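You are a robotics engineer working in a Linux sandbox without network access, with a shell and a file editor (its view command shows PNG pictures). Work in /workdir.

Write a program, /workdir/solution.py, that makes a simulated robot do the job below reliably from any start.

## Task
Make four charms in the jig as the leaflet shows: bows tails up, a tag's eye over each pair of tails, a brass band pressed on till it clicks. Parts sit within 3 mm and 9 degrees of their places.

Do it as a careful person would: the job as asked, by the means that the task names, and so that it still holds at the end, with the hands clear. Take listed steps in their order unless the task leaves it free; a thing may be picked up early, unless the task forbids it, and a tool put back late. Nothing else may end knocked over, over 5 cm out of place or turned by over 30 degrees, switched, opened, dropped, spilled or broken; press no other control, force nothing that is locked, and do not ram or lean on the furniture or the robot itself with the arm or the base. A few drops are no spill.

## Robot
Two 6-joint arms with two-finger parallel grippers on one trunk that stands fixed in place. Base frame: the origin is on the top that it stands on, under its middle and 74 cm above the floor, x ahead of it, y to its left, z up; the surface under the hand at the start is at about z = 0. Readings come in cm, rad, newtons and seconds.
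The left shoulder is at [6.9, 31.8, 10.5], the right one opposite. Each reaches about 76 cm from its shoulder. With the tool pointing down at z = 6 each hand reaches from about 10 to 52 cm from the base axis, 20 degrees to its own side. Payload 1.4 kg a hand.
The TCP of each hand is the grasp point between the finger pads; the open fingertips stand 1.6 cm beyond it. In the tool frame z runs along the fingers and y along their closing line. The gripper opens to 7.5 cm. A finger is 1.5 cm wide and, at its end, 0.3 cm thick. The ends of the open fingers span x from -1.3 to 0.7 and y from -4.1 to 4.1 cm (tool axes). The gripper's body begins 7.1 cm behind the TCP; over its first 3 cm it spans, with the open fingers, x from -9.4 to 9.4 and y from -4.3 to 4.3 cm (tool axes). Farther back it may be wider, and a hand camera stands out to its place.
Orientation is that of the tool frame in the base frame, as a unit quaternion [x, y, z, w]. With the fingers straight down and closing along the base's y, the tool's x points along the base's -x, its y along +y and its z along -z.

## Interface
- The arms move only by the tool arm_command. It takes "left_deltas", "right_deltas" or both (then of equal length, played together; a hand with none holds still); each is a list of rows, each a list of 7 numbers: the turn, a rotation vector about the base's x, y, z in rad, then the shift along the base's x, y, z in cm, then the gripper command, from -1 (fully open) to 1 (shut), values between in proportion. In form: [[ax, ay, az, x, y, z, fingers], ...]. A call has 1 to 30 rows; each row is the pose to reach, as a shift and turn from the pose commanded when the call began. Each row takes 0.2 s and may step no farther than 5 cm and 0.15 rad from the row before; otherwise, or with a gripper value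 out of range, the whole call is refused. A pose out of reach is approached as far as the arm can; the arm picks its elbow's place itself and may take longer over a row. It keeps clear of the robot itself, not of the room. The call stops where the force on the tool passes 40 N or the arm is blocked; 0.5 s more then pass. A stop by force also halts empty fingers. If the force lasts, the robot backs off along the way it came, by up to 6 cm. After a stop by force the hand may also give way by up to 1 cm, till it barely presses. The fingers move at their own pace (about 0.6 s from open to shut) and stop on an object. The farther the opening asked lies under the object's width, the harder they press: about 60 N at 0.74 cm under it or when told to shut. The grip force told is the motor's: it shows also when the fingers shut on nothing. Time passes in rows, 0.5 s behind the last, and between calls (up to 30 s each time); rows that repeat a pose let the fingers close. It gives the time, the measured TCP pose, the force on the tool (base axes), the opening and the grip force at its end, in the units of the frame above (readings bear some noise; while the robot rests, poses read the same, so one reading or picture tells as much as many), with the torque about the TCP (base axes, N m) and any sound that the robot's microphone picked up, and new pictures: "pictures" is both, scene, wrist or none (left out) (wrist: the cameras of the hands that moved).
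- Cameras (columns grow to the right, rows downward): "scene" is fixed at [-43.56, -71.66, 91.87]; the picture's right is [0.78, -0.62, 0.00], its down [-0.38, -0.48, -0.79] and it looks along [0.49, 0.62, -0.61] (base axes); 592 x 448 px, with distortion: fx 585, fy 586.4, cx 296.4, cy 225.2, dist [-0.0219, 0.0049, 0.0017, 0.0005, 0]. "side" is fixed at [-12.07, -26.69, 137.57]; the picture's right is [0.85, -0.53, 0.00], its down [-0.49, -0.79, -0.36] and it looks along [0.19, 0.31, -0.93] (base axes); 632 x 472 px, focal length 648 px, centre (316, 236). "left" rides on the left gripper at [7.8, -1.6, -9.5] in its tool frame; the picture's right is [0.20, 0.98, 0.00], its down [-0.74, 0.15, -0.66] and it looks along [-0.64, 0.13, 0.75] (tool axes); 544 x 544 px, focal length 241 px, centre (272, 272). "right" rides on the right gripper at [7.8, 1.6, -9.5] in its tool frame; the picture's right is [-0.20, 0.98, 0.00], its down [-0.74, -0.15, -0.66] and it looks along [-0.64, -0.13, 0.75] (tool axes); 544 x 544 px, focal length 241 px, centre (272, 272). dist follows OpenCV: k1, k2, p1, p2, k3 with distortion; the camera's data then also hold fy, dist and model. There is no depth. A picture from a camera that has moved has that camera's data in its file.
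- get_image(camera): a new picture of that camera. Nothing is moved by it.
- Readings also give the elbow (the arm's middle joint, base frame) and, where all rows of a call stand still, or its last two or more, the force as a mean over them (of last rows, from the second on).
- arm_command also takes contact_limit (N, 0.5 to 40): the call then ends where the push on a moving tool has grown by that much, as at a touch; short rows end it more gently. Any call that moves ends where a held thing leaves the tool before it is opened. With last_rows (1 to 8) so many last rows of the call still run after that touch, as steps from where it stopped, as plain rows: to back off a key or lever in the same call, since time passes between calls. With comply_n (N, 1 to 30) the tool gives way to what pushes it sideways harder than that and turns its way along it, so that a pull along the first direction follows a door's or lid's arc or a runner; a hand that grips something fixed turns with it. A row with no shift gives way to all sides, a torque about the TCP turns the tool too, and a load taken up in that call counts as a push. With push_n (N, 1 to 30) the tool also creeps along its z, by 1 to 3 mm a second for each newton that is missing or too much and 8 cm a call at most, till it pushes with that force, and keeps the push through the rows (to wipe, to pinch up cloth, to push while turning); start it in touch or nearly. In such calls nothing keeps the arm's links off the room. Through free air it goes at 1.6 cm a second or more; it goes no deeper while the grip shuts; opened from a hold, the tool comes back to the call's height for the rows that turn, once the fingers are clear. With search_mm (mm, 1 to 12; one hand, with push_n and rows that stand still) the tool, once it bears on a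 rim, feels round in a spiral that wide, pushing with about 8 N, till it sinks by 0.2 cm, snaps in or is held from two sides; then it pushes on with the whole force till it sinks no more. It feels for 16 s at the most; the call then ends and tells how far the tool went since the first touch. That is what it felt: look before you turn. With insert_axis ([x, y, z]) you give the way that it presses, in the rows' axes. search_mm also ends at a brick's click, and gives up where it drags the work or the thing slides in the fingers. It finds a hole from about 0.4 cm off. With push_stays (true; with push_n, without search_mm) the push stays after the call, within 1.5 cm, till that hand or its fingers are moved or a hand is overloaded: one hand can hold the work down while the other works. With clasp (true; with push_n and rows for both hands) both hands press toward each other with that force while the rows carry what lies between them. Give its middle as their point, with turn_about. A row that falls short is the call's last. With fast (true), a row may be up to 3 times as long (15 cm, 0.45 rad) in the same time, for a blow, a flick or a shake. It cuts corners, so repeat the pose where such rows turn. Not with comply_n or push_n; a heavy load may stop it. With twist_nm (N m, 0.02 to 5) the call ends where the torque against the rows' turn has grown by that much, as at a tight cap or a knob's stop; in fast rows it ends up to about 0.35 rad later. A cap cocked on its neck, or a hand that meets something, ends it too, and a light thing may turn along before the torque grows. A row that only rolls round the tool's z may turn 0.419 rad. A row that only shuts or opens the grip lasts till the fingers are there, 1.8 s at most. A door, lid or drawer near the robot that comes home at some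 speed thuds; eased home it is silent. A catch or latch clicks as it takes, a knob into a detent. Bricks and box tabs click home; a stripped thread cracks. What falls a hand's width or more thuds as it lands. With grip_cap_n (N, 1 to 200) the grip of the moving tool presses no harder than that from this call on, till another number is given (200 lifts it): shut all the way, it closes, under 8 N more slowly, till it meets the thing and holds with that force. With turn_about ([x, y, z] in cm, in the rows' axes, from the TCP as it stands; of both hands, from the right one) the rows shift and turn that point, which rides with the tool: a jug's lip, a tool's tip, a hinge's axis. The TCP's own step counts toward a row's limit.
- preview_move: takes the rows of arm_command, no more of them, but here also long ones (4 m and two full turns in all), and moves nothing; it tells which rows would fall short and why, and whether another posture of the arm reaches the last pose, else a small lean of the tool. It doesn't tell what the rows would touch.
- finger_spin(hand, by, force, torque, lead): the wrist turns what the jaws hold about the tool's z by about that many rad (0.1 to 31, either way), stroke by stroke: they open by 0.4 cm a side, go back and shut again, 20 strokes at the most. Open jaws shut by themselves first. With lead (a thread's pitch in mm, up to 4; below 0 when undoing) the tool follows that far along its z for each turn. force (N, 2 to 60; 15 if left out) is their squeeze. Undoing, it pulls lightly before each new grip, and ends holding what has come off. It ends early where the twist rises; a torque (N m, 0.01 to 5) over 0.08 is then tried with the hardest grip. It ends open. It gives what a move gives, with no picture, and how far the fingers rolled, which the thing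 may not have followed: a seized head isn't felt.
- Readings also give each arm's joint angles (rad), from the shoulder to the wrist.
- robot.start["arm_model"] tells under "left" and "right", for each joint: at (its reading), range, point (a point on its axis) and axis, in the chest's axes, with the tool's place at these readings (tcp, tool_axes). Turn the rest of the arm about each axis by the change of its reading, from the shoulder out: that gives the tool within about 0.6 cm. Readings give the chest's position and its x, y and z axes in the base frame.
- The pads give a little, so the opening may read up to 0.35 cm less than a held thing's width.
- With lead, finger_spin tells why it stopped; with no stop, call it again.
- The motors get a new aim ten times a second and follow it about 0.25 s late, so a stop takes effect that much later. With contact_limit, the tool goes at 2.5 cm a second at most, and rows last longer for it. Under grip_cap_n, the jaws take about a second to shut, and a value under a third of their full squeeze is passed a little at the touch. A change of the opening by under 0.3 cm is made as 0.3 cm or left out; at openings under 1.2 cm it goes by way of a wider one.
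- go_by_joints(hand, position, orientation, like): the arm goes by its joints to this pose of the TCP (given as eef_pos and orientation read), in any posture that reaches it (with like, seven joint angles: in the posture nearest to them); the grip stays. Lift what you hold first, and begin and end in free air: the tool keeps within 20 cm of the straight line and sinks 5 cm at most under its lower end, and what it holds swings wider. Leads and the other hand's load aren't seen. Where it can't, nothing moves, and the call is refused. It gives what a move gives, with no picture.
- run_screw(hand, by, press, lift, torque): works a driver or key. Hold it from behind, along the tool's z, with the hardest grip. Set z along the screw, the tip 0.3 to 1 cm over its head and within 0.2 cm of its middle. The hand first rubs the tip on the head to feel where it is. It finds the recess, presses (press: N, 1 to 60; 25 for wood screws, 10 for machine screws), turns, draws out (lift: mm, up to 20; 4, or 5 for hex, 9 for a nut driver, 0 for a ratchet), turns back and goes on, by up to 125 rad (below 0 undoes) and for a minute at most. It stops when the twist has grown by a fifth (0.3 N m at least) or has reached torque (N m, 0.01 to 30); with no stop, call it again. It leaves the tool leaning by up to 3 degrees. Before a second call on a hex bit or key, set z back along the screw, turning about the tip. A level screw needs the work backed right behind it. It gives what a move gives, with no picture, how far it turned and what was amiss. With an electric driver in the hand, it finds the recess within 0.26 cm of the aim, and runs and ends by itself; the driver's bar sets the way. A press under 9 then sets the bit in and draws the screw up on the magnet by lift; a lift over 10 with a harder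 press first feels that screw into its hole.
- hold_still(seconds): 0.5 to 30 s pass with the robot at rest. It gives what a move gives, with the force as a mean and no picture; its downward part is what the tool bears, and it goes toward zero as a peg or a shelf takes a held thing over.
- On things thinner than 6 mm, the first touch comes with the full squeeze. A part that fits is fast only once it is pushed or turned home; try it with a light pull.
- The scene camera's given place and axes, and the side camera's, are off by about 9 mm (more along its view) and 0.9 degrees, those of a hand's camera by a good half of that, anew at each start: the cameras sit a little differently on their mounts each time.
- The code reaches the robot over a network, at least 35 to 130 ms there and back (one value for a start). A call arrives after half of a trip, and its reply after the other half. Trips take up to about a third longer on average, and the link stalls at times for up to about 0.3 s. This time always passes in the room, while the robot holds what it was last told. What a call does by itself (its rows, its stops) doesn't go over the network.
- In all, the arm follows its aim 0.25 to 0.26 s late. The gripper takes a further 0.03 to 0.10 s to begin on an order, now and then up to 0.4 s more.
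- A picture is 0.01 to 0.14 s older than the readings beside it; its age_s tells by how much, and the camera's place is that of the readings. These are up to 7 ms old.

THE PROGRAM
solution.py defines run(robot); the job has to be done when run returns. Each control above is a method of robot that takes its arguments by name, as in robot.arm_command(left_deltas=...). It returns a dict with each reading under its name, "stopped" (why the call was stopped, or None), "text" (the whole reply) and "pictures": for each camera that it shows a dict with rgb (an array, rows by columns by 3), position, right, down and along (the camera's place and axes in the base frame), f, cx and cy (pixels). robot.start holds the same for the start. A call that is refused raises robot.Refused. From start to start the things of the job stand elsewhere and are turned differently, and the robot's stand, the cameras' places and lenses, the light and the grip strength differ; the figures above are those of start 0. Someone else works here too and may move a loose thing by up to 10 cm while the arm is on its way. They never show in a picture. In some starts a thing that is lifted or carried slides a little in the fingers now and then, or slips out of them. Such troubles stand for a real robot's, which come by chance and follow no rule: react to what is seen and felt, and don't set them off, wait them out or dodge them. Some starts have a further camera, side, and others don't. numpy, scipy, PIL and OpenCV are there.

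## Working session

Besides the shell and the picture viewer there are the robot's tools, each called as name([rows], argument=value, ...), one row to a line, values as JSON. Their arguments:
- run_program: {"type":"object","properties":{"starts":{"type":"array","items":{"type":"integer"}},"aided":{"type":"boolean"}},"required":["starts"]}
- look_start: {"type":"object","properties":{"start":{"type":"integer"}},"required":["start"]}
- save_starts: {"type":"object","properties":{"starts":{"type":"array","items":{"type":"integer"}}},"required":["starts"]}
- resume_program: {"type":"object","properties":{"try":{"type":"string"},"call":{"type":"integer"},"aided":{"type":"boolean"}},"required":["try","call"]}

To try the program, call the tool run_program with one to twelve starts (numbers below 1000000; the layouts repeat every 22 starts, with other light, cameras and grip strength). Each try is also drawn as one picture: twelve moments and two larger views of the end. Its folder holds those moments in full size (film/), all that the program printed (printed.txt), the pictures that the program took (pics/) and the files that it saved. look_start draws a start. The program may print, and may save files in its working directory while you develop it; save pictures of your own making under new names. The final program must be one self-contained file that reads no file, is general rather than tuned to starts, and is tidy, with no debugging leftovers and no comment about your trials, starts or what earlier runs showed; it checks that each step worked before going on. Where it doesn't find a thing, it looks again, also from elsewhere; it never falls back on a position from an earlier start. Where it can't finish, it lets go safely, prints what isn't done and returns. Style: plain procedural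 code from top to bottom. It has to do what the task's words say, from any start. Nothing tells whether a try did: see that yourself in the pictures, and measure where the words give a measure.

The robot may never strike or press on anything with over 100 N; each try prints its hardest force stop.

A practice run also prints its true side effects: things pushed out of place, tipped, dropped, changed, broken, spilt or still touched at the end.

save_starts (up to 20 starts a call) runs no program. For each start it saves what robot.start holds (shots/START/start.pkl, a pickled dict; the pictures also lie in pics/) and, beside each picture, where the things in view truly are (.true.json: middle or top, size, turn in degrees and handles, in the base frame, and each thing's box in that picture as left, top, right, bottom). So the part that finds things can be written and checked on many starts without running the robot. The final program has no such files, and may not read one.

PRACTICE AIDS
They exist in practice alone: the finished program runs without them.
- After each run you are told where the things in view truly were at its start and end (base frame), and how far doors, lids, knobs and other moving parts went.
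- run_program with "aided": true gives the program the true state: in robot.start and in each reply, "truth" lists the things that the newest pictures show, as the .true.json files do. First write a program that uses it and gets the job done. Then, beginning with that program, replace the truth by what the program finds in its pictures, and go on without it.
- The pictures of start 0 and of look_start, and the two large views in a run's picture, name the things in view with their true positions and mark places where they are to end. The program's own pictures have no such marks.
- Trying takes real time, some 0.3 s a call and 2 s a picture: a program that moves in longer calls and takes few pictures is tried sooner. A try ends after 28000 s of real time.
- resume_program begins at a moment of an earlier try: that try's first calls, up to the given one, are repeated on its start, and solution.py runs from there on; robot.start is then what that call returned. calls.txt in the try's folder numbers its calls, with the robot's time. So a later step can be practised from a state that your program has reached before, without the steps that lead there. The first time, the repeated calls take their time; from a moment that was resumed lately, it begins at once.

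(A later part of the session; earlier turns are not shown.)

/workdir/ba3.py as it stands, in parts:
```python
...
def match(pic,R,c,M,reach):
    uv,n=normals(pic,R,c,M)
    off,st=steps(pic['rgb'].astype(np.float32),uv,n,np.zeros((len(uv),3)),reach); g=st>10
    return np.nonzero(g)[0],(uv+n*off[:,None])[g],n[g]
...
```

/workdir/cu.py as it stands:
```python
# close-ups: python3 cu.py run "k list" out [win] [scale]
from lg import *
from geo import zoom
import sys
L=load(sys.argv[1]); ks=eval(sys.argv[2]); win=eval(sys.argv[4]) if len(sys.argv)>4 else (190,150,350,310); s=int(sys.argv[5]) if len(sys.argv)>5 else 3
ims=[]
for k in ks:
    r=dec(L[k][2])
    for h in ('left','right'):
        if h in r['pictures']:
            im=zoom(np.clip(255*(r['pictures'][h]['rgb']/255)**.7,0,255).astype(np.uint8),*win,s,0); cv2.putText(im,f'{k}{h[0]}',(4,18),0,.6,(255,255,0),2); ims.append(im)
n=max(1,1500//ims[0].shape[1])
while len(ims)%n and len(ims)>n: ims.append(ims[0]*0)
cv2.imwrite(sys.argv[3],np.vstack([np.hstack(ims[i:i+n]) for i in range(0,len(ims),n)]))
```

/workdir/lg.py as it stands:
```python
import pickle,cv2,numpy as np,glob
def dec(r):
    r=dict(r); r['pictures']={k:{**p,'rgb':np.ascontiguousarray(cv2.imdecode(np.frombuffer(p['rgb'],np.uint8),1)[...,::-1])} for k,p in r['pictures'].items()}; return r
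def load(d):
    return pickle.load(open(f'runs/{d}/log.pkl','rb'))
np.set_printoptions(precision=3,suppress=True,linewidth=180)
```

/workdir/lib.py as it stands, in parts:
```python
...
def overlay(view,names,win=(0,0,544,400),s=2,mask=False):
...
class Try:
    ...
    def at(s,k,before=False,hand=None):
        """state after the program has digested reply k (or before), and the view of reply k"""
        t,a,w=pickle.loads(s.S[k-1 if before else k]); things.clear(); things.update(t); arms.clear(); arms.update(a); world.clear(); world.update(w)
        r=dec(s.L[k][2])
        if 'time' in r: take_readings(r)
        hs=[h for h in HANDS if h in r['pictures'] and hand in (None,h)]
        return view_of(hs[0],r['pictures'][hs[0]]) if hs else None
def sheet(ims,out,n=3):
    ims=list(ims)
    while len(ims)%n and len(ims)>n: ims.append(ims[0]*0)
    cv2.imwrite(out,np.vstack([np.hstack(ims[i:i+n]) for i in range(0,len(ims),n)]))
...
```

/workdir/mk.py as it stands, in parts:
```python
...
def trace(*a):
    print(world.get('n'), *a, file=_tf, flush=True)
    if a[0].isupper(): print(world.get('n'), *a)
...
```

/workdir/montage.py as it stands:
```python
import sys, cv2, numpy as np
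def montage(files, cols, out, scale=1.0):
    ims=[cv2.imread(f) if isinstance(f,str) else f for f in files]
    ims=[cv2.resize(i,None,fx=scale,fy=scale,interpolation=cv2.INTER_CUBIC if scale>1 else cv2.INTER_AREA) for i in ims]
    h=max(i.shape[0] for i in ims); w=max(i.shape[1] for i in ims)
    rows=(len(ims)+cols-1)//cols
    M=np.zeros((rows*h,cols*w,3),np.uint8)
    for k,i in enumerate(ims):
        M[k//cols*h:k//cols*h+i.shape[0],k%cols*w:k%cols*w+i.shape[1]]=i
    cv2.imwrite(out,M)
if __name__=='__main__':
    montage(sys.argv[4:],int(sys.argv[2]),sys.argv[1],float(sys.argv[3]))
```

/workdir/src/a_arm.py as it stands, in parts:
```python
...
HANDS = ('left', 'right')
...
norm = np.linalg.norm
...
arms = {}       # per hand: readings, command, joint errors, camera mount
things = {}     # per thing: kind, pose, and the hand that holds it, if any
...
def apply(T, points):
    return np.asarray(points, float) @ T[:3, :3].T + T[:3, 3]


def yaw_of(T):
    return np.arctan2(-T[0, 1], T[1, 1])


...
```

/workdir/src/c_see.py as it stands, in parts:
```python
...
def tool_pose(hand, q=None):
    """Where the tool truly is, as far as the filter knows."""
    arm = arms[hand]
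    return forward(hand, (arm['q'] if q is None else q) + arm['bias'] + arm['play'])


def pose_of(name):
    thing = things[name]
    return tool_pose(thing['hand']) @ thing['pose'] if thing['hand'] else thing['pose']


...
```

```bash
cd /workdir && cat runs/010_start2/trace.txt | grep -v align | cut -c1-200; grep -E "align rest" runs/010_start2/trace.txt | cut -c1-150; echo; grep -v -E "align|miss" runs/010_start5/trace.txt | tail -22 | cut -c1-170; echo; grep -E "BLOCKED|LOST|MISSED|GONE|NOPLAN" runs/010_start9/trace.txt | cut -c1-170 | head -20; python3 - <<'E'
from lg import *
L=load('010_start2'); print([(t['name'],t['centre']) for t in L[0][2]['truth']])
E
```

```text
6 mount left 0.9916666666666667
6 mount right 0.9888888888888889
6 fixture leaflet 0.77577037 [42. 31.]
6 travel left [20.142 44.142 16.   ] 1
7 travel right [ 20.142 -44.142  16.   ] 1
8 travel left [23.678 47.678 20.   ] 1
9 travel right [ 23.678 -47.678  20.   ] 1
10 edges 87.5 -39.5
10 fixture holder 0.7891862 [33.5 54.5]
10 fixture rest 0.72967005 [34.  55.5]
10 align rest 94 0.43 7.2 [ 0.002  0.019 -0.013  0.711  0.965 -0.459] [0.005 0.007 0.004 0.068 0.088 0.164]
10 align rest 0 0.0 0.0 [0. 0. 0. 0. 0. 0.] [0.042 0.058 0.073 4.117 2.122 3.643]
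10 align rest 119 0.49 1.4 [-0.     0.006 -0.018  0.333  0.803 -0.12 ] [0.005 0.007 0.004 0.09  0.099 0.177]
10 align rest 101 0.17 6.8 [ 0.011  0.014 -0.016  5.093 -2.939 -0.092] [0.008 0.012 0.014 0.459 0.649 0.314]
10 align rest 0 0.0 0.0 [0. 0. 0. 0. 0. 0.] [0.052 0.049 0.073 3.096 2.456 4.643]
10 align rest 0 0.0 0.0 [0. 0. 0. 0. 0. 0.] [0.008 0.008 0.061 1.085 1.094 0.209]
10 align rest 0 0.0 0.0 [0. 0. 0. 0. 0. 0.] [0.042 0.058 0.073 4.045 2.007 3.635]
10 align rest 0 0.0 0.0 [0. 0. 0. 0. 0. 0.] [0.01  0.006 0.061 1.063 1.121 0.312]
10 align rest 85 0.67 4.3 [-0.007  0.011 -0.016  0.601 -1.62  -0.362] [0.005 0.004 0.004 0.064 0.084 0.091]
10 align rest 0 0.0 0.0 [0. 0. 0. 0. 0. 0.] [0.054 0.046 0.073 4.382 2.566 4.499]
10 align rest 129 0.45 4.0 [-0.004  0.011 -0.018  0.854  0.701 -0.376] [0.005 0.006 0.003 0.084 0.024 0.193]
10 align rest 0 0.0 0.0 [0. 0. 0. 0. 0. 0.] [0.055 0.046 0.073 4.444 2.672 4.471]

128 result bow 4 True [ 0.014  0.002  0.    -0.016  0.094 -0.002]
128 plan bow 2 3 left 0.3753196539758944 [ 0.  0. -1.] 0.4
128 travel left [27.734 29.578 10.5  ] 1
134 closed bow 2 0.23 [-0.001 -0.007 -0.002  0.035  0.097 -0.117]
136 travel left [26.478 -4.969 10.5  ] 1
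145 down bow 2 0.6 [-0.052 -0.097  0.403] [ 2.5 -4.6  0.9]
146 down bow 2 0.3 [-0.057 -0.068  0.437] [ 0.3 -1.2  2.3]
147 down bow 2 0 [-0.176  0.055 -0.003] [-0.7  0.6  2.3]
150 result bow 2 True [ 0.012 -0.     0.    -0.051  0.057  0.001]
150 plan tag 7 1 right 0.9820973135052603 [ 0.174  0.    -0.985] 1.8
150 travel right [ 17.583 -26.664  10.5  ] 2
156 closed tag 7 1.71 [-0.003  0.004  0.    -0.032 -0.031 -0.073]
158 travel right [23.867  8.274 10.5  ] None
158 LOST tag 7 1.71 None
160 plan tag 6 1 right 0.9923892278252494 [ 0.174  0.    -0.985] 1.8
160 travel right [ 19.227 -22.582  10.5  ] 1
165 closed tag 6 1.71 [-0.003 -0.002  0.001  0.003  0.056  0.143]
167 travel right [23.909  8.272 10.5  ] None
167 LOST tag 6 1.71 None
169 NOPLAN tag 1 ['tag 8']
169 NOPLAN tag 2 ['tag 8']
169 NOPLAN tag 3 ['tag 8']

28 BLOCKED bow 4 0 [0.059 0.073 0.811]
38 BLOCKED bow 4 0 [ 0.135 -0.027  0.803]
115 BLOCKED bow 2 0.3 [-0.006 -0.068  0.591]
121 BLOCKED bow 2 0.3 [0.149 0.006 0.592]
169 BLOCKED bow 1 0 [-0.088  0.099  0.728]
178 BLOCKED bow 1 0 [-0.088  0.029  0.704]
185 BLOCKED bow 1 0 [-0.081 -0.067  0.708]
193 BLOCKED bow 1 0 [-0.105  0.171  0.675]
226 BLOCKED tag 6 0 [ 0.176 -0.042  0.756]
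235 BLOCKED tag 6 0 [0.085 0.028 0.688]
243 BLOCKED tag 6 0 [ 0.077 -0.025  0.677]
254 BLOCKED tag 6 0 [ 0.053 -0.022  0.674]
265 BLOCKED tag 6 0 [0.081 0.053 0.699]
266 LOST tag 6 1.7 None
288 BLOCKED tag 7 0 [ 0.423 -0.21   0.671]
297 BLOCKED tag 7 0 [ 0.349 -0.216  0.583]
321 MISSED tag 8 0.0
324 NOPLAN tag 2 ['tag 8']
330 GONE band 10
339 MISSED band 12 0.0
[('stiff-tailed bow', [29.5, 57.1, 2.8]), ('blank tag', [30.2, 10.1, 2.0]), ('stiff-tailed bow', [31.0, 50.0, 2.8]), ('blank tag', [30.4, 5.7, 2.0]), ('stiff-tailed bow', [35.7, 58.4, 2.8]), ('blank tag', [30.6, 1.3, 2.0]), ('stiff-tailed bow', [37.2, 51.4, 2.8]), ('blank tag', [30.7, -3.1, 2.0]), ('brass crimp band', [15.9, 21.1, 1.3]), ('brass crimp band', [27.6, 38.3, 0.5]), ('brass crimp band', [26.8, 22.4, 0.5]), ('brass crimp band', [30.0, 24.7, 0.5]), ('leaflet', [52.2, 30.2, 13.3]), ('box of crimp bands', [58.6, -19.0, 4.0]), ('bow holder', [33.3, 54.2, 0.8]), ('tag rest', [33.5, 3.6, 0.9])]
```

```bash
cd /workdir && python3 - <<'E'
import json,glob
from collections import Counter
for s in range(22):
    seen={}
    for f in glob.glob(f'shots/{s}/pics/*.true.json'):
        d=json.load(open(f)); d=d if isinstance(d,list) else d.get('things',d)
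        for t in d:
            if t['name'] not in('stiff-tailed bow','blank tag','brass crimp band'): seen[t['name']]=t
    print(s,'; '.join(f"{n[:10]} {t.get('centre',t.get('top'))[:2]} {t.get('yaw')}"+(f" {t['size']}" if s in(2,) or n not in('leaflet','bow holder','tag rest','box of crimp bands') else '') for n,t in sorted(seen.items())))
E
```

```text
0 bow holder [20.2, 40.6] -50.0; box of cri [63.6, -29.0] -96.0; tag rest [16.7, -11.7] -122.0
1 bow holder [17.5, 42.1] -74.0; box of cri [63.6, -29.0] -96.0; leaflet [52.3, 21.0] -84.0; red cord c [63.6, 57.0] -90.0 [10.4, 10.4, 16.8]; tag rest [24.7, -16.4] -73.0
2 bow holder [33.3, 54.2] -78.0 [14.4, 10.4, 1.6]; box of cri [58.6, -19.0] -96.0 [15.0, 11.0, 8.0]; leaflet [52.2, 30.2] -90.0 [42.0, 19.3, 26.5]; tag rest [33.5, 3.6] -88.0 [17.6, 13.2, 1.8]
3 bow holder [14.5, 2.0] -122.0; leaflet [49.7, -9.2] -102.0; red cord c [63.6, 27.0] -90.0 [10.4, 10.4, 16.8]; tag rest [20.2, -43.8] -90.0
4 bow holder [30.7, 14.5] -82.0; leaflet [53.9, -4.0] -76.0; red cord c [63.6, 27.0] -90.0 [10.4, 10.4, 16.8]; tag rest [23.6, -47.3] -102.0
5 bow holder [28.9, 34.2] -65.0; box of cri [63.6, -39.0] -96.0; leaflet [52.3, 6.4] -98.0; red cord c [63.6, 47.0] -90.0 [10.4, 10.4, 16.8]; tag rest [23.2, -26.0] -111.0
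6 bow holder [23.2, 11.5] -77.0; leaflet [57.1, -14.0] -96.0; red cord c [63.6, 27.0] -90.0 [10.4, 10.4, 16.8]; tag rest [17.4, -46.4] -110.0
7 bow holder [25.0, 26.1] -123.0; leaflet [49.9, -9.9] -94.0; red cord c [63.6, 37.0] -90.0 [10.4, 10.4, 16.8]; tag rest [25.6, -37.2] -113.0
8 bow holder [28.2, 42.8] -116.0; box of cri [63.6, -29.0] -96.0; leaflet [56.3, 7.4] -104.0; tag rest [15.7, -12.1] -87.0
9 bow holder [23.0, 43.6] -56.0; box of cri [58.6, -29.0] -96.0; leaflet [44.1, 2.7] -97.0; tag rest [16.0, -15.0] -87.0
10 bow holder [11.9, 57.3] -68.0; box of cri [53.6, -19.0] -96.0; leaflet [45.3, 18.9] -86.0; tag rest [13.6, -5.1] -88.0
11 bow holder [17.4, 7.3] -61.0; leaflet [51.7, -7.1] -98.0; red cord c [63.6, 27.0] -90.0 [10.4, 10.4, 16.8]; tag rest [33.1, -44.5] -89.0
12 bow holder [14.4, 9.7] -91.0; box of cri [63.6, -59.0] -96.0; leaflet [54.8, -11.9] -90.0; red cord c [63.6, 27.0] -90.0 [10.4, 10.4, 16.8]; tag rest [32.0, -44.7] -103.0
13 bow holder [31.1, 51.5] -123.0; box of cri [63.6, -24.0] -96.0; leaflet [55.4, 12.0] -86.0; red cord c [63.6, 62.0] -90.0 [10.4, 10.4, 16.8]; tag rest [15.3, -11.2] -94.0
14 bow holder [13.4, 47.5] -108.0; box of cri [58.6, -24.0] -96.0; leaflet [49.0, 20.7] -96.0; tag rest [14.8, -12.3] -110.0
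15 box of cri [63.6, -49.0] -96.0; leaflet [58.1, -8.5] -91.0; red cord c [63.6, 37.0] -90.0 [10.4, 10.4, 16.8]; tag rest [25.1, -34.1] -91.0
16 bow holder [12.8, 14.8] -127.0; leaflet [52.2, -26.8] -99.0; red cord c [63.6, 27.0] -90.0 [10.4, 10.4, 16.8]; tag rest [21.3, -46.6] -97.0
17 bow holder [16.7, 46.0] -121.0; box of cri [63.6, -29.0] -96.0; leaflet [49.6, 12.7] -80.0; tag rest [26.6, -13.5] -90.0
18 bow holder [21.8, 31.9] -107.0; box of cri [63.6, -39.0] -96.0; leaflet [49.9, 12.3] -107.0; tag rest [35.3, -25.2] -106.0
19 bow holder [21.6, 41.1] -80.0; box of cri [63.6, -29.0] -96.0; leaflet [49.4, 26.8] -86.0; tag rest [32.3, -16.6] -84.0
20 bow holder [18.6, 44.9] -56.0; box of cri [63.6, -29.0] -96.0; leaflet [54.4, 5.2] -91.0; tag rest [20.9, -12.8] -103.0
21 bow holder [16.9, 46.0] -66.0; box of cri [63.6, -29.0] -96.0; leaflet [46.4, 22.6] -89.0; tag rest [31.1, -16.2] -77.0
```

```bash
cd /workdir && cat > t5.py <<'E'
from lib import *
T=Try('010_start2'); vs=[]
for k in range(1,11):
    for h in HANDS:
        v=T.at(k,hand=h)
        if v: v['k']=k; vs.append(v)
T.at(10)
ims=[]
for v in vs:
    im=cv2.resize(np.clip(v['rgb'],0,255).astype(np.uint8)[:400,:,::-1],(360,265)); cv2.putText(im,f"{v['k']}{v['hand'][0]}",(4,18),0,.6,(255,255,0),2); ims.append(im)
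sheet(ims,'v/a.png',4)
E
python3 t5.py
```

```text
(no output)
```

View /workdir/v/a.png

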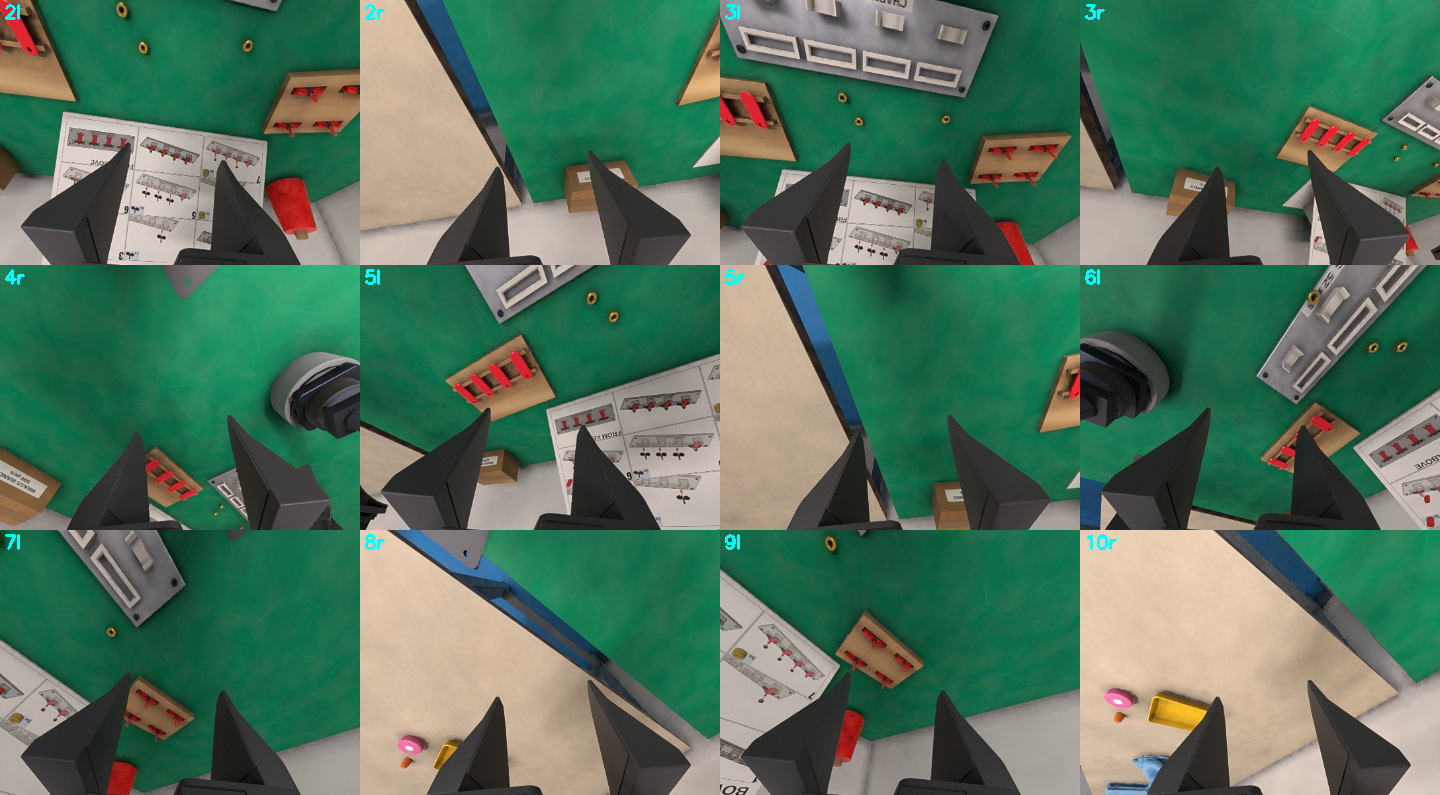

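```bash
cd /workdir && cat > tru.py <<'E'
from lib import *
def truth_of(T,k,kind,p):
    c=[t for t in T.L[k][2].get('truth',[]) if t['name'].split()[-1]==kind]
    return min(c,key=lambda t:norm(np.array(t['centre'])-p)) if c else None
MID={'bow':2.0,'tag':.15,'band':.5}
def cmp(T,ks,name):
    kind=name.split()[0]
    for k in ks:
        T.at(k)
        if name not in things: continue
        P=pose_of(name); p=apply(P,(0,0,MID[kind])); t=truth_of(T,k,kind,p); h=things[name]['hand']
        if t: print(k,'est',p.round(2),round(np.degrees(yaw_of(P))),'true',t['centre'],t['yaw'],t['tilt'],'F',arms[h]['force'] if h else '', 'ax',tool_pose(h)[:3,2].round(2) if h else '')
if __name__=='__main__':
    import sys
    cmp(Try(sys.argv[1]),eval(sys.argv[2]),sys.argv[3])
E
python3 tru.py 010_start9 "[24,25,26,27,28,36,37,38,44,45,46,47,48,49]" "bow 4"; python3 tru.py 010_start9 "[167,168,169,177,178,184,185,193,200,201,202]" "bow 1";  python3 tru.py 010_start9 "[213,216,222,223,224,225,226,234,235,243]" "tag 6"; grep -E " plan " runs/010_start9/trace.txt | cut -c1-100 | head -12
```

```text
24 est [21.96 24.72  3.98] -1 true [22.2, 24.9, 4.1] -90.0 1 F [-3.4 -0.1 -2.5] ax [ 0.01  0.   -1.  ]
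25 est [21.95 24.73  4.  ] -1 true [22.2, 24.9, 4.1] -90.0 1 F [-1.7  0.  -2.6] ax [ 0.01  0.   -1.  ]
26 est [21.99 24.79  3.66] -1 true [22.2, 25.0, 3.7] -90.0 1 F [ 2.4 -1.7  1.1] ax [ 0.01 -0.   -1.  ]
27 est [21.94 24.76  3.6 ] -1 true [22.2, 25.0, 3.7] -90.0 1 F [0.5 1.6 6.9] ax [ 0.01 -0.   -1.  ]
28 est [21.94 24.78  3.6 ] -1 true [22.2, 25.0, 3.7] -90.0 1 F [ 1.8 -0.2 15. ] ax [ 0.01 -0.   -1.  ]
36 est [22.14 24.64  3.67] -1 true [22.4, 24.8, 3.8] -90.0 1 F [0.2 0.7 0. ] ax [ 0.01 -0.   -1.  ]
37 est [22.05 24.66  3.6 ] -1 true [22.3, 24.9, 3.7] -90.0 1 F [1.3 0.1 7.6] ax [ 0.01  0.   -1.  ]
38 est [22.04 24.66  3.59] -1 true [22.3, 24.9, 3.7] -90.0 2 F [ 2.1 -0.4 15.5] ax [ 0.02 -0.   -1.  ]
44 est [21.66 24.7   3.2 ] -1 true [21.9, 24.9, 3.3] -90.0 0 F [-0.8 -0.9  1.1] ax [-0.  0. -1.]
45 est [21.66 24.69  2.71] -1 true [21.9, 24.9, 2.8] -90.0 1 F [-0.7 -0.8  0.1] ax [ 0.  0. -1.]
46 est [21.86 24.65  2.78] -1 true [21.9, 24.9, 2.8] -90.0 0 F  ax 
47 est [21.86 24.65  2.78] -1 true [21.9, 24.9, 2.8] -90.0 0 F  ax 
48 est [21.87 24.65  2.78] -1 true [21.9, 24.9, 2.8] -90.0 0 F  ax 
49 est [21.92 24.64  2.78] -1 true [21.9, 24.9, 2.8] -90.0 0 F  ax 
167 est [21.55  4.9   3.57] -1 true [21.9, 5.2, 3.6] -86.0 1 F [ 0.8 -1.3  1.2] ax [ 0.  0. -1.]
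168 est [21.55  4.89  3.55] -1 true [21.9, 5.2, 3.6] -86.0 1 F [ 0.4 -0.9  2.2] ax [ 0.  0. -1.]
169 est [21.55  4.89  3.51] -1 true [21.9, 5.2, 3.5] -87.0 1 F [-0.9  1.8  6.6] ax [ 0.   -0.01 -1.  ]
177 est [21.55  4.82  3.53] -1 true [21.9, 5.1, 3.5] -86.0 1 F [ 2.4 -2.5  6.3] ax [-0. -0. -1.]
178 est [21.55  4.82  3.49] -1 true [21.9, 5.1, 3.5] -87.0 1 F [ 2.1 -1.   9.8] ax [ 0.   -0.01 -1.  ]
184 est [21.54  4.7   3.51] -1 true [21.9, 5.0, 3.5] -87.0 0 F [-0.8  0.9  2.4] ax [ 0.01 -0.01 -1.  ]
185 est [21.56  4.71  3.49] -1 true [21.9, 5.0, 3.5] -88.0 1 F [-0.7  0.6  5.4] ax [ 0.   -0.01 -1.  ]
193 est [21.54  4.97  3.46] -1 true [21.9, 5.3, 3.5] -88.0 1 F [-2.   2.4  6.6] ax [ 0. -0. -1.]
200 est [21.64  4.56  3.93] -1 true [22.0, 4.8, 3.9] -88.0 0 F [ 1.4 -3.1  0.5] ax [ 0. -0. -1.]
201 est [21.64  4.56  3.92] -1 true [22.0, 4.8, 3.9] -88.0 0 F [ 0.4 -1.3  1. ] ax [ 0. -0. -1.]
202 est [21.64  4.77  3.91] -1 true [22.0, 5.1, 3.9] -88.0 1 F [ 1.1 -0.4  0.4] ax [-0.  0. -1.]
213 est [ 12.39 -13.18   1.95] 2 true [12.8, -13.0, 2.0] 3.0 0 F  ax 
216 est [ 11.87 -13.03   9.27] 2 true [12.3, -12.9, 9.5] 3.0 0 F [-1.3  9.1 -3. ] ax [ 0.16  0.01 -0.99]
222 est [19.99 18.05  5.1 ] -1 true [19.8, 18.3, 5.3] 0.0 1 F [ 0.5 -0.2 -1.3] ax [ 0.18 -0.   -0.98]
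223 est [20.24 17.86  4.98] -1 true [20.0, 18.1, 5.2] -1.0 1 F [ 0.3 -0.1  1.9] ax [ 0.18 -0.01 -0.98]
224 est [20.46 17.81  4.54] -1 true [20.3, 18.1, 4.7] 0.0 3 F [ 0.4 -0.4  2.3] ax [ 0.2  -0.02 -0.98]
225 est [20.18 17.97  3.52] -1 true [20.1, 18.2, 3.7] -1.0 26 F [-0.3  0.4  3.9] ax [ 0.19 -0.01 -0.98]
226 est [20.18 17.97  3.49] -1 true [20.1, 18.2, 3.7] 0.0 26 F [ 1.4  1.3 12. ] ax [ 0.19 -0.01 -0.98]
234 est [19.96 18.05  3.52] -1 true [20.1, 18.3, 3.8] 0.0 25 F [ 2.8 -0.6  1.4] ax [ 0.17 -0.01 -0.99]
235 est [20.08 18.04  3.42] -1 true [20.2, 18.3, 3.8] -1.0 25 F [0.1 0.  6.7] ax [ 0.18 -0.01 -0.98]
243 est [20.08 17.99  3.41] -1 true [20.2, 18.3, 3.7] -1.0 25 F [-0.3 -0.6  8.6] ax [ 0.18 -0.01 -0.98]
10 plan bow 4 0 left 0.17679334345927777 [ 0.  0. -1.] 0.4
48 plan tag 5 0 left 1.0326671141940285 [-0.174  0.    -0.985] 1.8
71 plan band 11 0 left 0.40391223747511007 [ 0. -0. -1.] 1.2
98 plan bow 2 1 left 0.20871041913354116 [ 0.  0. -1.] 0.4
131 plan bow 3 2 left 0.2381147430674841 [ 0.  0. -1.] 0.4
148 plan bow 1 3 left 0.2605276289281576 [ 0.  0. -1.] 0.4
208 plan tag 6 1 left 1.0102635167554803 [ 0.174  0.    -0.985] 1.8
268 plan tag 7 1 left 4.422856183998677 [-0.    -0.342 -0.94 ] 5.2
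311 plan tag 8 2 left 5.641286484299229 [-0.    -0.643 -0.766] 5.2
324 plan tag 8 3 right 0.5473184241188738 [ 0.  0. -1.] 1.8
325 plan tag 8 3 right 0.5473184241188738 [ 0.  0. -1.] 1.8
326 plan tag 8 3 right 0.5473184241188738 [ 0.  0. -1.] 1.8
```

```bash
cd /workdir && grep -E "closed|travel" runs/010_start9/trace.txt | sed -n 5,22p | cut -c1-110; python3 cu.py 010_start9 "[15,16,18,19,24,102,103,105,106,112,153,154,156,157,162]" v/a.png "(222,170,322,270)" 3
```

```text
10 travel left [28.019 42.134 10.5  ] 1
15 closed bow 4 0.2 [-0.     0.004 -0.004 -0.06   0.027  0.014]
17 travel left [21.681 24.689 10.5  ] 1
48 travel left [13.101 -8.526 10.5  ] 1
56 closed tag 5 1.73 [-0.    -0.001 -0.002 -0.091  0.04  -0.117]
58 travel left [20.858 24.66  10.5  ] 1
71 travel left [29.121 16.283 10.5  ] 1
79 closed band 11 1.05 [-0.002 -0.003 -0.002 -0.005 -0.042 -0.118]
81 travel left [21.944 24.64  10.5  ] 1
98 travel left [22.644 38.661 10.5  ] 1
103 closed bow 2 0.27 [-0.001 -0.005  0.002 -0.061 -0.018 -0.021]
105 travel left [21.78  18.042 10.5  ] 1
131 travel left [24.112 48.181 10.5  ] 1
137 closed bow 3 0.2 [ 0.003 -0.008  0.003 -0.064  0.015 -0.129]
139 travel left [21.691 11.416 10.5  ] 1
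148 travel left [18.736 44.708 10.5  ] 1
156 closed bow 1 0.2 [ 0.009  0.001  0.     0.04  -0.108 -0.025]
158 travel left [21.664  4.806 10.5  ] 1
```

View /workdir/v/a.png

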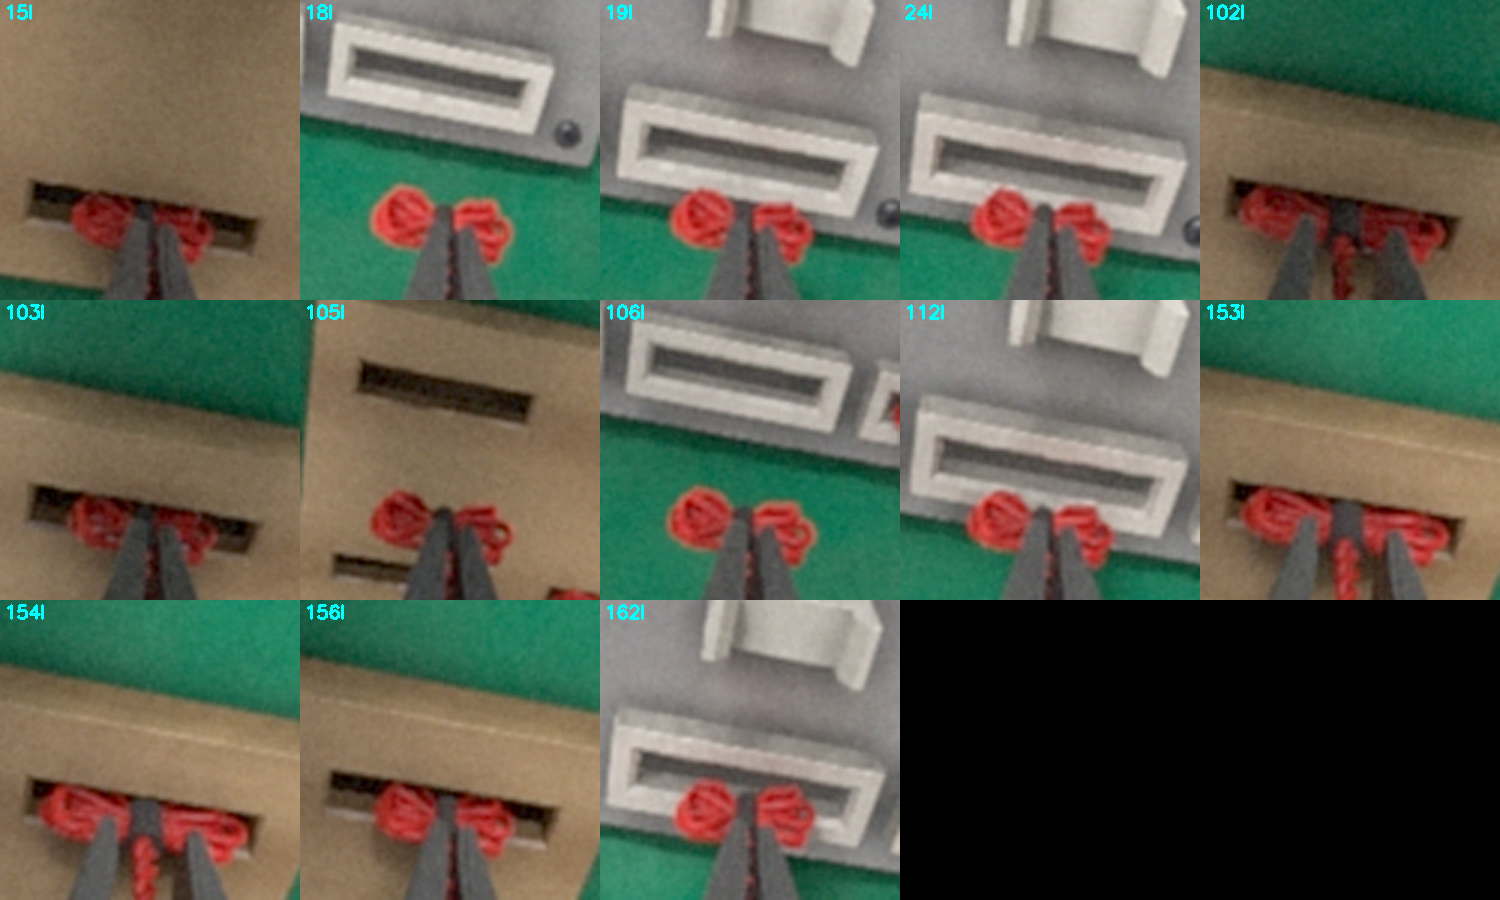

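```bash
cd /workdir && python3 - <<'E'
import json,glob
print({tuple(sorted(json.load(open(f)).keys())) for f in glob.glob('shots/*/pics/*_left.json')+glob.glob('shots/*/pics/*_right.json')})
print(sorted({round(json.load(open(f)).get('f',0)) for f in glob.glob('shots/*/pics/*_left.json')+glob.glob('shots/*/pics/*_right.json')}))
E
grep -E "^(1[1-5]|2[3-5]) align" runs/010_start9/trace.txt | cut -c1-150
cat > t6.py <<'E'
from tru import *
T=Try('010_start9'); ims=[]
for k in (12,14,24,46):
    v=T.at(k); ims.append(overlay(v,['holder','jig','bow 4'],(140,90,400,300),3))
    print(k,xyy(pose_of('holder')),xyy(pose_of('bow 4')),xyy(pose_of('jig')),arms['left']['bias'],arms['left']['play'],tool_pose('left')[:3,3])
print([(t['name'],t['centre'],t['yaw']) for t in T.L[14][2]['truth'] if 'bow' in t['name']])
sheet(ims,'v/a.png',2)
E
python3 t6.py
```

```text
{('age_s', 'along', 'cx', 'cy', 'down', 'f', 'position', 'right')}
[241]
11 align jig 0 0.0 0.0 [0. 0. 0. 0. 0. 0.] [0.007 0.009 0.006 0.333 0.224 0.195]
11 align holder 150 0.87 3.0 [ 0.002  0.012 -0.003 -0.3   -0.086 -0.012] [0.003 0.003 0.001 0.007 0.009 0.02 ]
11 align bow 4 27 1.0 2.4 [ 0.015  0.002  0.    -0.189 -0.005 -0.01 ] [0.006 0.011 0.021 0.047 0.017 0.032]
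12 align jig 0 0.0 0.0 [0. 0. 0. 0. 0. 0.] [0.005 0.006 0.005 0.255 0.164 0.148]
12 align holder 149 0.87 1.5 [ 0.002  0.006  0.001 -0.089  0.033 -0.071] [0.003 0.003 0.001 0.007 0.008 0.017]
12 align bow 4 27 1.0 2.6 [0.004 0.002 0.    0.04  0.012 0.01 ] [0.005 0.01  0.021 0.045 0.016 0.028]
13 align jig 0 0.0 0.0 [0. 0. 0. 0. 0. 0.] [0.005 0.006 0.005 0.251 0.16  0.143]
13 align holder 141 0.86 0.9 [ 0.001  0.005 -0.001 -0.091 -0.003 -0.052] [0.002 0.003 0.001 0.006 0.007 0.015]
13 align bow 4 27 1.0 0.8 [ 0.001  0.     0.     0.016 -0.008  0.007] [0.004 0.01  0.021 0.044 0.015 0.026]
14 align jig 0 0.0 0.0 [0. 0. 0. 0. 0. 0.] [0.005 0.006 0.005 0.24  0.152 0.133]
14 align holder 137 0.85 2.1 [ 0.001  0.003  0.003 -0.064  0.072 -0.072] [0.002 0.002 0.001 0.005 0.007 0.013]
14 align bow 4 27 1.0 0.4 [ 0.    -0.     0.     0.011  0.011  0.   ] [0.004 0.01  0.021 0.043 0.014 0.024]
15 align jig 0 0.0 0.0 [0. 0. 0. 0. 0. 0.] [0.004 0.004 0.005 0.198 0.126 0.094]
15 align holder 140 0.85 1.8 [-0.     0.004 -0.001 -0.061 -0.009  0.016] [0.002 0.002 0.001 0.005 0.006 0.012]
23 align jig 254 0.92 0.4 [-0.001 -0.001  0.001  0.02  -0.    -0.002] [0.002 0.002 0.001 0.008 0.008 0.015]
23 align holder 98 1.0 3.3 [-0.     0.004  0.    -0.028  0.01  -0.029] [0.002 0.002 0.002 0.02  0.011 0.016]
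24 align jig 253 0.9 1.5 [ 0.002  0.001 -0.002 -0.053  0.031 -0.023] [0.002 0.002 0.001 0.008 0.008 0.015]
24 align holder 98 1.0 2.0 [ 0.     0.002 -0.001  0.021 -0.01   0.025] [0.002 0.002 0.002 0.02  0.011 0.016]
25 align jig 255 0.9 1.8 [-0.001 -0.     0.    -0.02  -0.037  0.005] [0.002 0.002 0.001 0.008 0.008 0.015]
25 align holder 98 1.0 1.3 [ 0.     0.002  0.    -0.024  0.008 -0.011] [0.002 0.002 0.002 0.019 0.011 0.015]
12 [23.499 43.419  0.    32.812] [28.    42.047  0.798 32.806] [19.549 14.815 -0.002 -0.94 ] [ 0.001  0.011  0.004 -0.015  0.041  0.024] [ 0.001 -0.004 -0.003 -0.005  0.001  0.001] [28.09  42.096  8.46 ]
14 [23.498 43.428  0.    32.827] [28.011 42.068  0.798 32.809] [19.543 14.825 -0.002 -0.942] [ 0.001  0.01   0.005 -0.015  0.041  0.024] [-0.001 -0.005 -0.004 -0.003  0.002  0.001] [28.016 41.964  4.561]
24 [23.294 43.307  0.007 32.666] [21.973 24.719  1.98  -0.804] [19.662 14.864 -0.01  -0.978] [ 0.002  0.003  0.011 -0.016  0.041  0.027] [ 0.001 -0.01  -0.     0.    -0.002  0.003] [21.892 24.714  5.744]
46 [23.266 43.234  0.015 32.728] [21.87  24.673  0.784 -0.908] [19.684 14.817 -0.018 -0.918] [ 0.002  0.001  0.011 -0.016  0.041  0.026] [ 0.001 -0.008 -0.     0.001 -0.002  0.002] [21.718 24.662  4.466]
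[('stiff-tailed bow', [18.4, 44.8, 2.8], -56.0), ('stiff-tailed bow', [22.4, 38.8, 2.8], -56.0), ('stiff-tailed bow', [23.7, 48.3, 2.8], -56.0), ('stiff-tailed bow', [27.7, 42.4, 2.8], -56.0), ('bow holder', [23.0, 43.6, 0.8], -56.0)]
```

View /workdir/v/a.png

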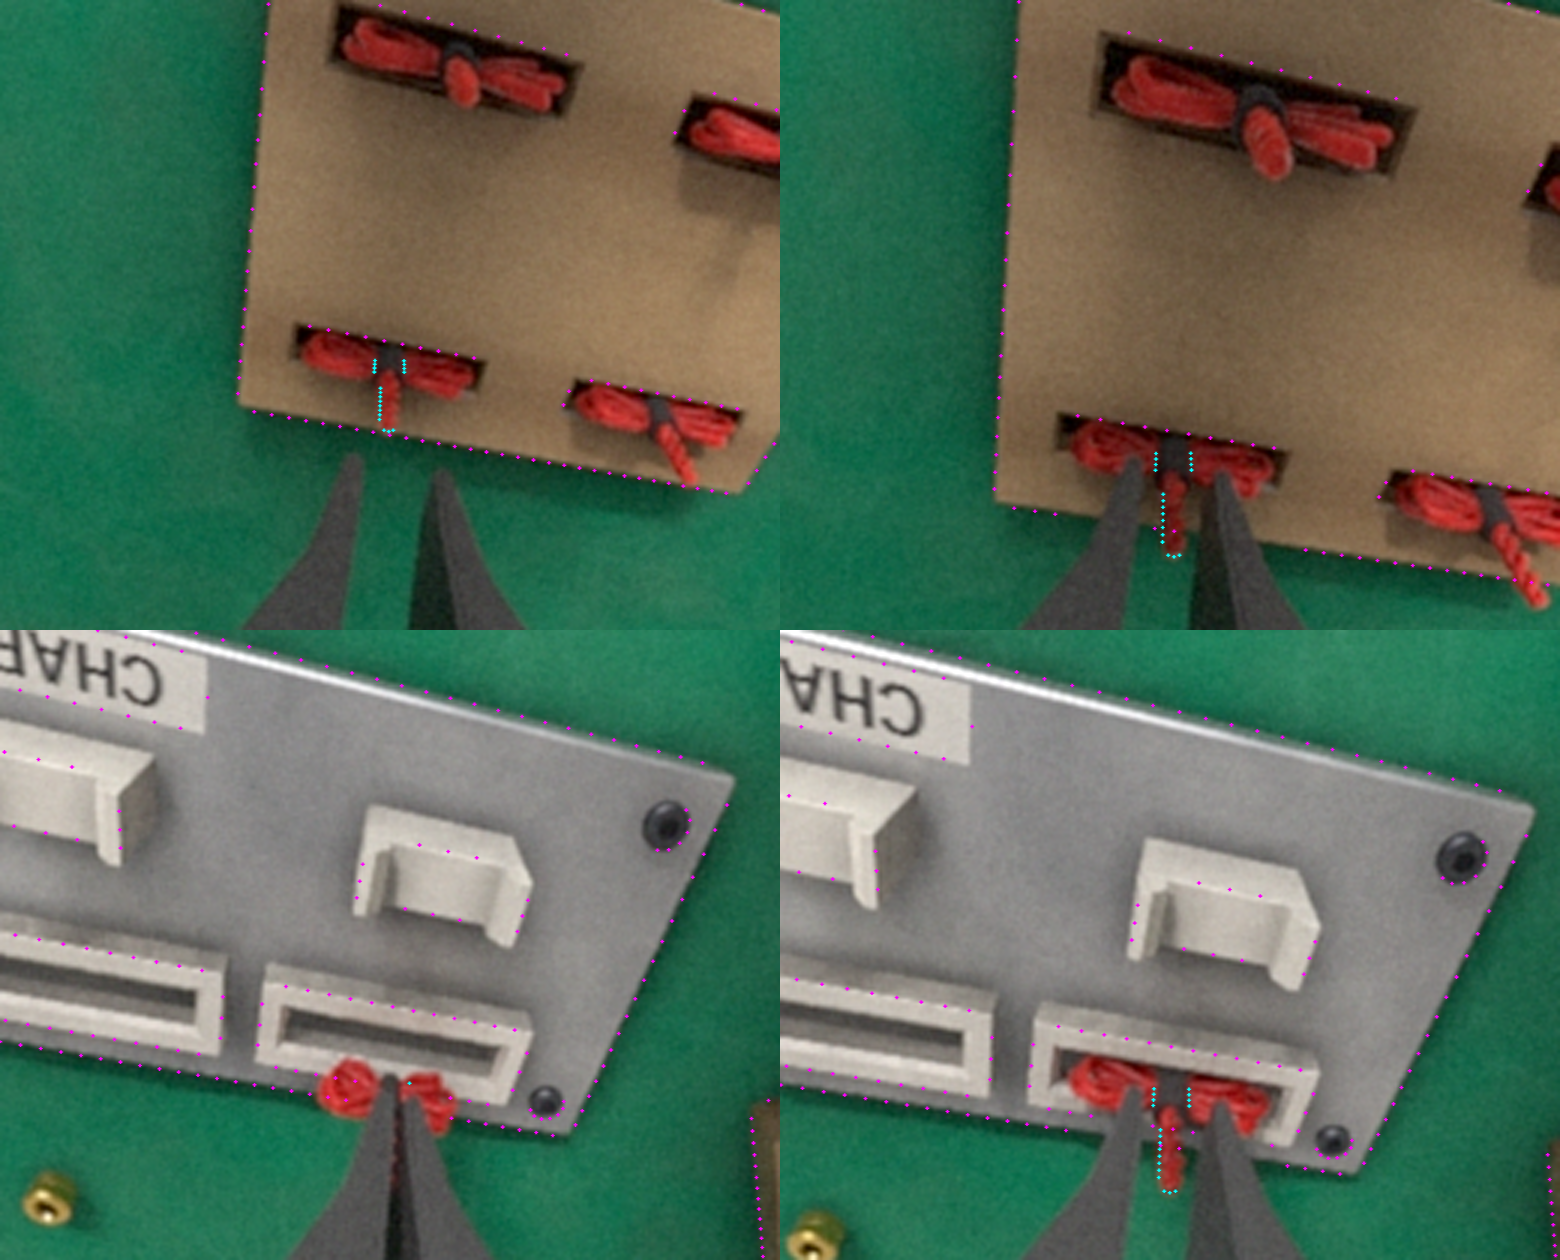

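```bash
cd /workdir && cat > t6.py <<'E'
from tru import *
import re
# error (true - est) of the part along the tool's axes: before the grip, after it, lifted, and near the jig (less the error of the seat afterwards)
for d in ('010_start9','010_start5','010_start1','010_start13','010_start8'):
    T=Try(d); tr=open(f'runs/{d}/trace.txt').read().split('\n')
    for i,l in enumerate(tr):
        m=re.match(r'(\d+) closed (\w+ \d+) ([\d.]+)',l)
        if not m or float(m[3])<.1: continue
        k=int(m[1]); name=m[2]; kind=name.split()[0]
        kd=[int(x.split()[0]) for x in tr[i:] if f' down {name} ' in x][:1]; kr=[int(x.split()[0]) for x in tr[i:] if f' result {name} ' in x][:1]
        if not kd or not kr: continue
        row=[]
        for kk in (k-1,k,k+2,kd[0]-1,kr[0]-3,kr[0]-2):
            T.at(kk); h=things[name]['hand'] or h if kk>=k else None
            P=pose_of(name); p=apply(P,(0,0,MID[kind])); t=truth_of(T,kk,kind,p)
            row.append((np.array(t['centre'])-p if t else np.full(3,np.nan), tool_pose(h)[:3,:3] if h else None))
        R0=row[1][1]; R1=row[3][1]
        f=lambda e,R: ' '.join('%5.2f'%x for x in (e@R))
        print(d[4:],name,h[0],'| grip',f(row[1][0]-row[0][0],R0),'| lift',f(row[2][0]-row[0][0],R0),'| hover',f(row[3][0]-row[5][0],R1),'| seated',f(row[4][0]-row[5][0],R1))
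E
python3 t6.py 2>&1 | head -50
```

```text
start9 bow 4 l | grip -0.05  0.00 -0.19 | lift -0.14  0.09 -0.14 | hover -0.21 -0.07 -0.08 | seated -0.20 -0.03 -0.07
start9 tag 5 l | grip  0.03  0.07  0.01 | lift  0.14 -0.05  0.04 | hover  0.06  0.03 -0.07 | seated  0.06 -0.03 -0.11
start9 band 11 l | grip  0.01 -0.02  0.01 | lift  0.04 -0.04  0.06 | hover -0.03  0.08  0.16 | seated -0.04  0.07  0.09
start9 bow 2 l | grip -0.08  0.02 -0.09 | lift -0.05  0.14 -0.15 | hover -0.23  0.04 -0.00 | seated -0.24  0.03  0.03
start9 bow 3 l | grip  0.05 -0.02 -0.05 | lift  0.00  0.09 -0.10 | hover -0.02  0.04  0.01 | seated -0.05  0.00 -0.01
start9 bow 1 l | grip -0.05 -0.03  0.01 | lift -0.04  0.05 -0.02 | hover -0.07 -0.07  0.04 | seated -0.11 -0.03  0.01
start9 tag 7 l | grip  0.17 -0.08 -0.19 | lift  0.16 -0.21 -0.13 | hover  0.21 -0.05 -0.44 | seated  0.31  0.16  0.53
start5 bow 3 l | grip  0.05 -0.09 -0.23 | lift -0.01  0.07 -0.26 | hover -0.12 -0.07 -0.18 | seated -0.07 -0.01 -0.10
start5 tag 5 l | grip -0.04  0.00 -0.19 | lift  0.02 -0.05 -0.15 | hover  0.04 -0.03 -0.15 | seated  0.04 -0.05 -0.15
start5 band 10 l | grip -0.01 -0.03 -0.01 | lift -0.09  0.03  0.05 | hover -0.09 -0.02  0.05 | seated -0.11  0.09  0.01
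start5 bow 1 l | grip -0.04 -0.09 -0.16 | lift -0.00  0.07 -0.17 | hover -0.10  0.05 -0.09 | seated -0.13  0.00 -0.16
start5 bow 4 l | grip  0.11 -0.00 -0.04 | lift  0.04  0.05  0.08 | hover -0.13 -0.06  0.13 | seated -0.08 -0.02  0.15
start5 bow 2 l | grip -0.03 -0.15 -0.09 | lift -0.08 -0.02 -0.14 | hover -0.12  0.10 -0.05 | seated -0.16 -0.01 -0.00
start1 bow 3 l | grip  0.05 -0.10 -0.24 | lift -0.04 -0.10 -0.24 | hover -0.06 -0.03 -0.25 | seated -0.06 -0.01 -0.20
start1 tag 5 l | grip -0.02  0.07 -0.23 | lift  0.06 -0.01 -0.15 | hover  0.16  0.04 -0.19 | seated  0.08 -0.03 -0.18
start1 band 9 l | grip  0.12  0.03  0.08 | lift  0.09  0.01  0.03 | hover -0.00  0.07  0.19 | seated  0.02  0.15  0.20
start1 bow 4 l | grip  0.01 -0.00 -0.24 | lift  0.01  0.04 -0.21 | hover -0.10  0.00 -0.14 | seated -0.08  0.04 -0.12
start1 bow 1 l | grip  0.04 -0.05 -0.14 | lift  0.16  0.07 -0.09 | hover -0.12 -0.02 -0.19 | seated -0.06 -0.07  0.06
start1 bow 2 l | grip  0.03 -0.03 -0.16 | lift -0.01 -0.11 -0.16 | hover -0.16 -0.01 -0.17 | seated -0.01 -0.08 -0.11
start1 tag 6 l | grip  0.05  0.12  0.01 | lift  0.07  0.00  0.04 | hover  0.12  0.01 -0.11 | seated -0.04  0.07 -0.39
start13 bow 4 l | grip -0.08  0.08 -0.29 | lift  0.03  0.06 -0.26 | hover -0.15 -0.07 -0.16 | seated -0.22 -0.02 -0.16
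start13 tag 6 l | grip  0.03 -0.01 -0.01 | lift  0.18 -0.04  0.07 | hover  0.05  0.00 -0.02 | seated  0.03  0.01 -0.01
start13 band 11 l | grip -0.04 -0.03 -0.01 | lift -0.10 -0.21 -0.05 | hover -0.13 -0.04  0.16 | seated -0.16 -0.03  0.10
start13 bow 3 l | grip -0.08  0.01 -0.20 | lift -0.10 -0.02 -0.20 | hover -0.23 -0.05 -0.17 | seated -0.19 -0.02 -0.14
start13 bow 2 l | grip -0.03  0.31 -0.28 | lift -0.14  0.34 -0.16 | hover -0.23  0.32 -0.15 | seated -0.21  0.29 -0.08
start13 bow 1 l | grip  0.01 -0.08  0.02 | lift  0.11 -0.06 -0.02 | hover -0.17  0.01  0.08 | seated -0.16  0.01  0.10
start13 tag 5 l | grip  0.08 -0.04 -0.02 | lift  0.14 -0.12  0.11 | hover  0.02 -0.02 -0.02 | seated -0.02 -0.01  0.01
start13 tag 7 l | grip -0.07 -0.00 -0.19 | lift -0.02  0.01 -0.16 | hover  0.10 -0.01 -0.12 | seated  0.06 -0.03 -0.13
start13 tag 8 r | grip -0.04  0.06 -0.12 | lift  0.02  0.21 -0.10 | hover  0.05 -6.48 -0.24 | seated  0.04 -6.59 -0.18
start13 band 10 l | grip  0.03 -0.06 -0.14 | lift  0.08 -0.11 -0.17 | hover -0.22  0.02  0.28 | seated -0.24 -0.06  0.21
start8 bow 4 l | grip -0.03 -0.06  0.02 | lift  0.11  0.02  0.08 | hover -0.05 -0.06  0.16 | seated -0.05 -0.03  0.15
start8 tag 5 l | grip -0.01  0.08 -0.16 | lift  0.10  0.01 -0.09 | hover  0.04 -0.04 -0.14 | seated  0.02 -0.02 -0.15
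start8 band 12 l | grip -0.02  0.03  0.00 | lift -0.14 -0.13 -0.05 | hover -0.15  0.01 -0.07 | seated -0.08 -0.05 -0.15
start8 bow 3 l | grip  0.01 -0.12 -0.24 | lift -0.04 -0.11 -0.28 | hover -0.03 -0.07 -0.21 | seated -0.08 -0.02 -0.23
start8 bow 2 l | grip  0.07  0.00  0.02 | lift  0.09 -0.02 -0.04 | hover -0.16 -0.03  0.09 | seated -0.12 -0.02  0.07
start8 bow 1 l | grip -0.01 -0.02 -0.02 | lift  0.12  0.05 -0.04 | hover -0.13 -0.05  0.03 | seated -0.11 -0.01  0.04
start8 tag 6 l | grip  0.01  0.03  0.04 | lift  0.15 -0.03  0.01 | hover -0.00  0.03 -0.02 | seated  0.00  0.01  0.04
start8 tag 7 r | grip -0.06  0.08 -0.08 | lift  0.08  0.06 -0.06 | hover -1.55  5.83  1.26 | seated -2.42  6.07  0.91
start8 band 9 l | grip  0.02 -0.00 -0.03 | lift  0.05 -0.01 -0.00 | hover -0.07  0.03  0.17 | seated -0.05  0.11  0.15
start8 band 10 r | grip -0.01 -0.02 -0.01 | lift  0.21  0.07  0.01 | hover -0.25  0.02  0.21 | seated -0.10 -0.03  0.11
```

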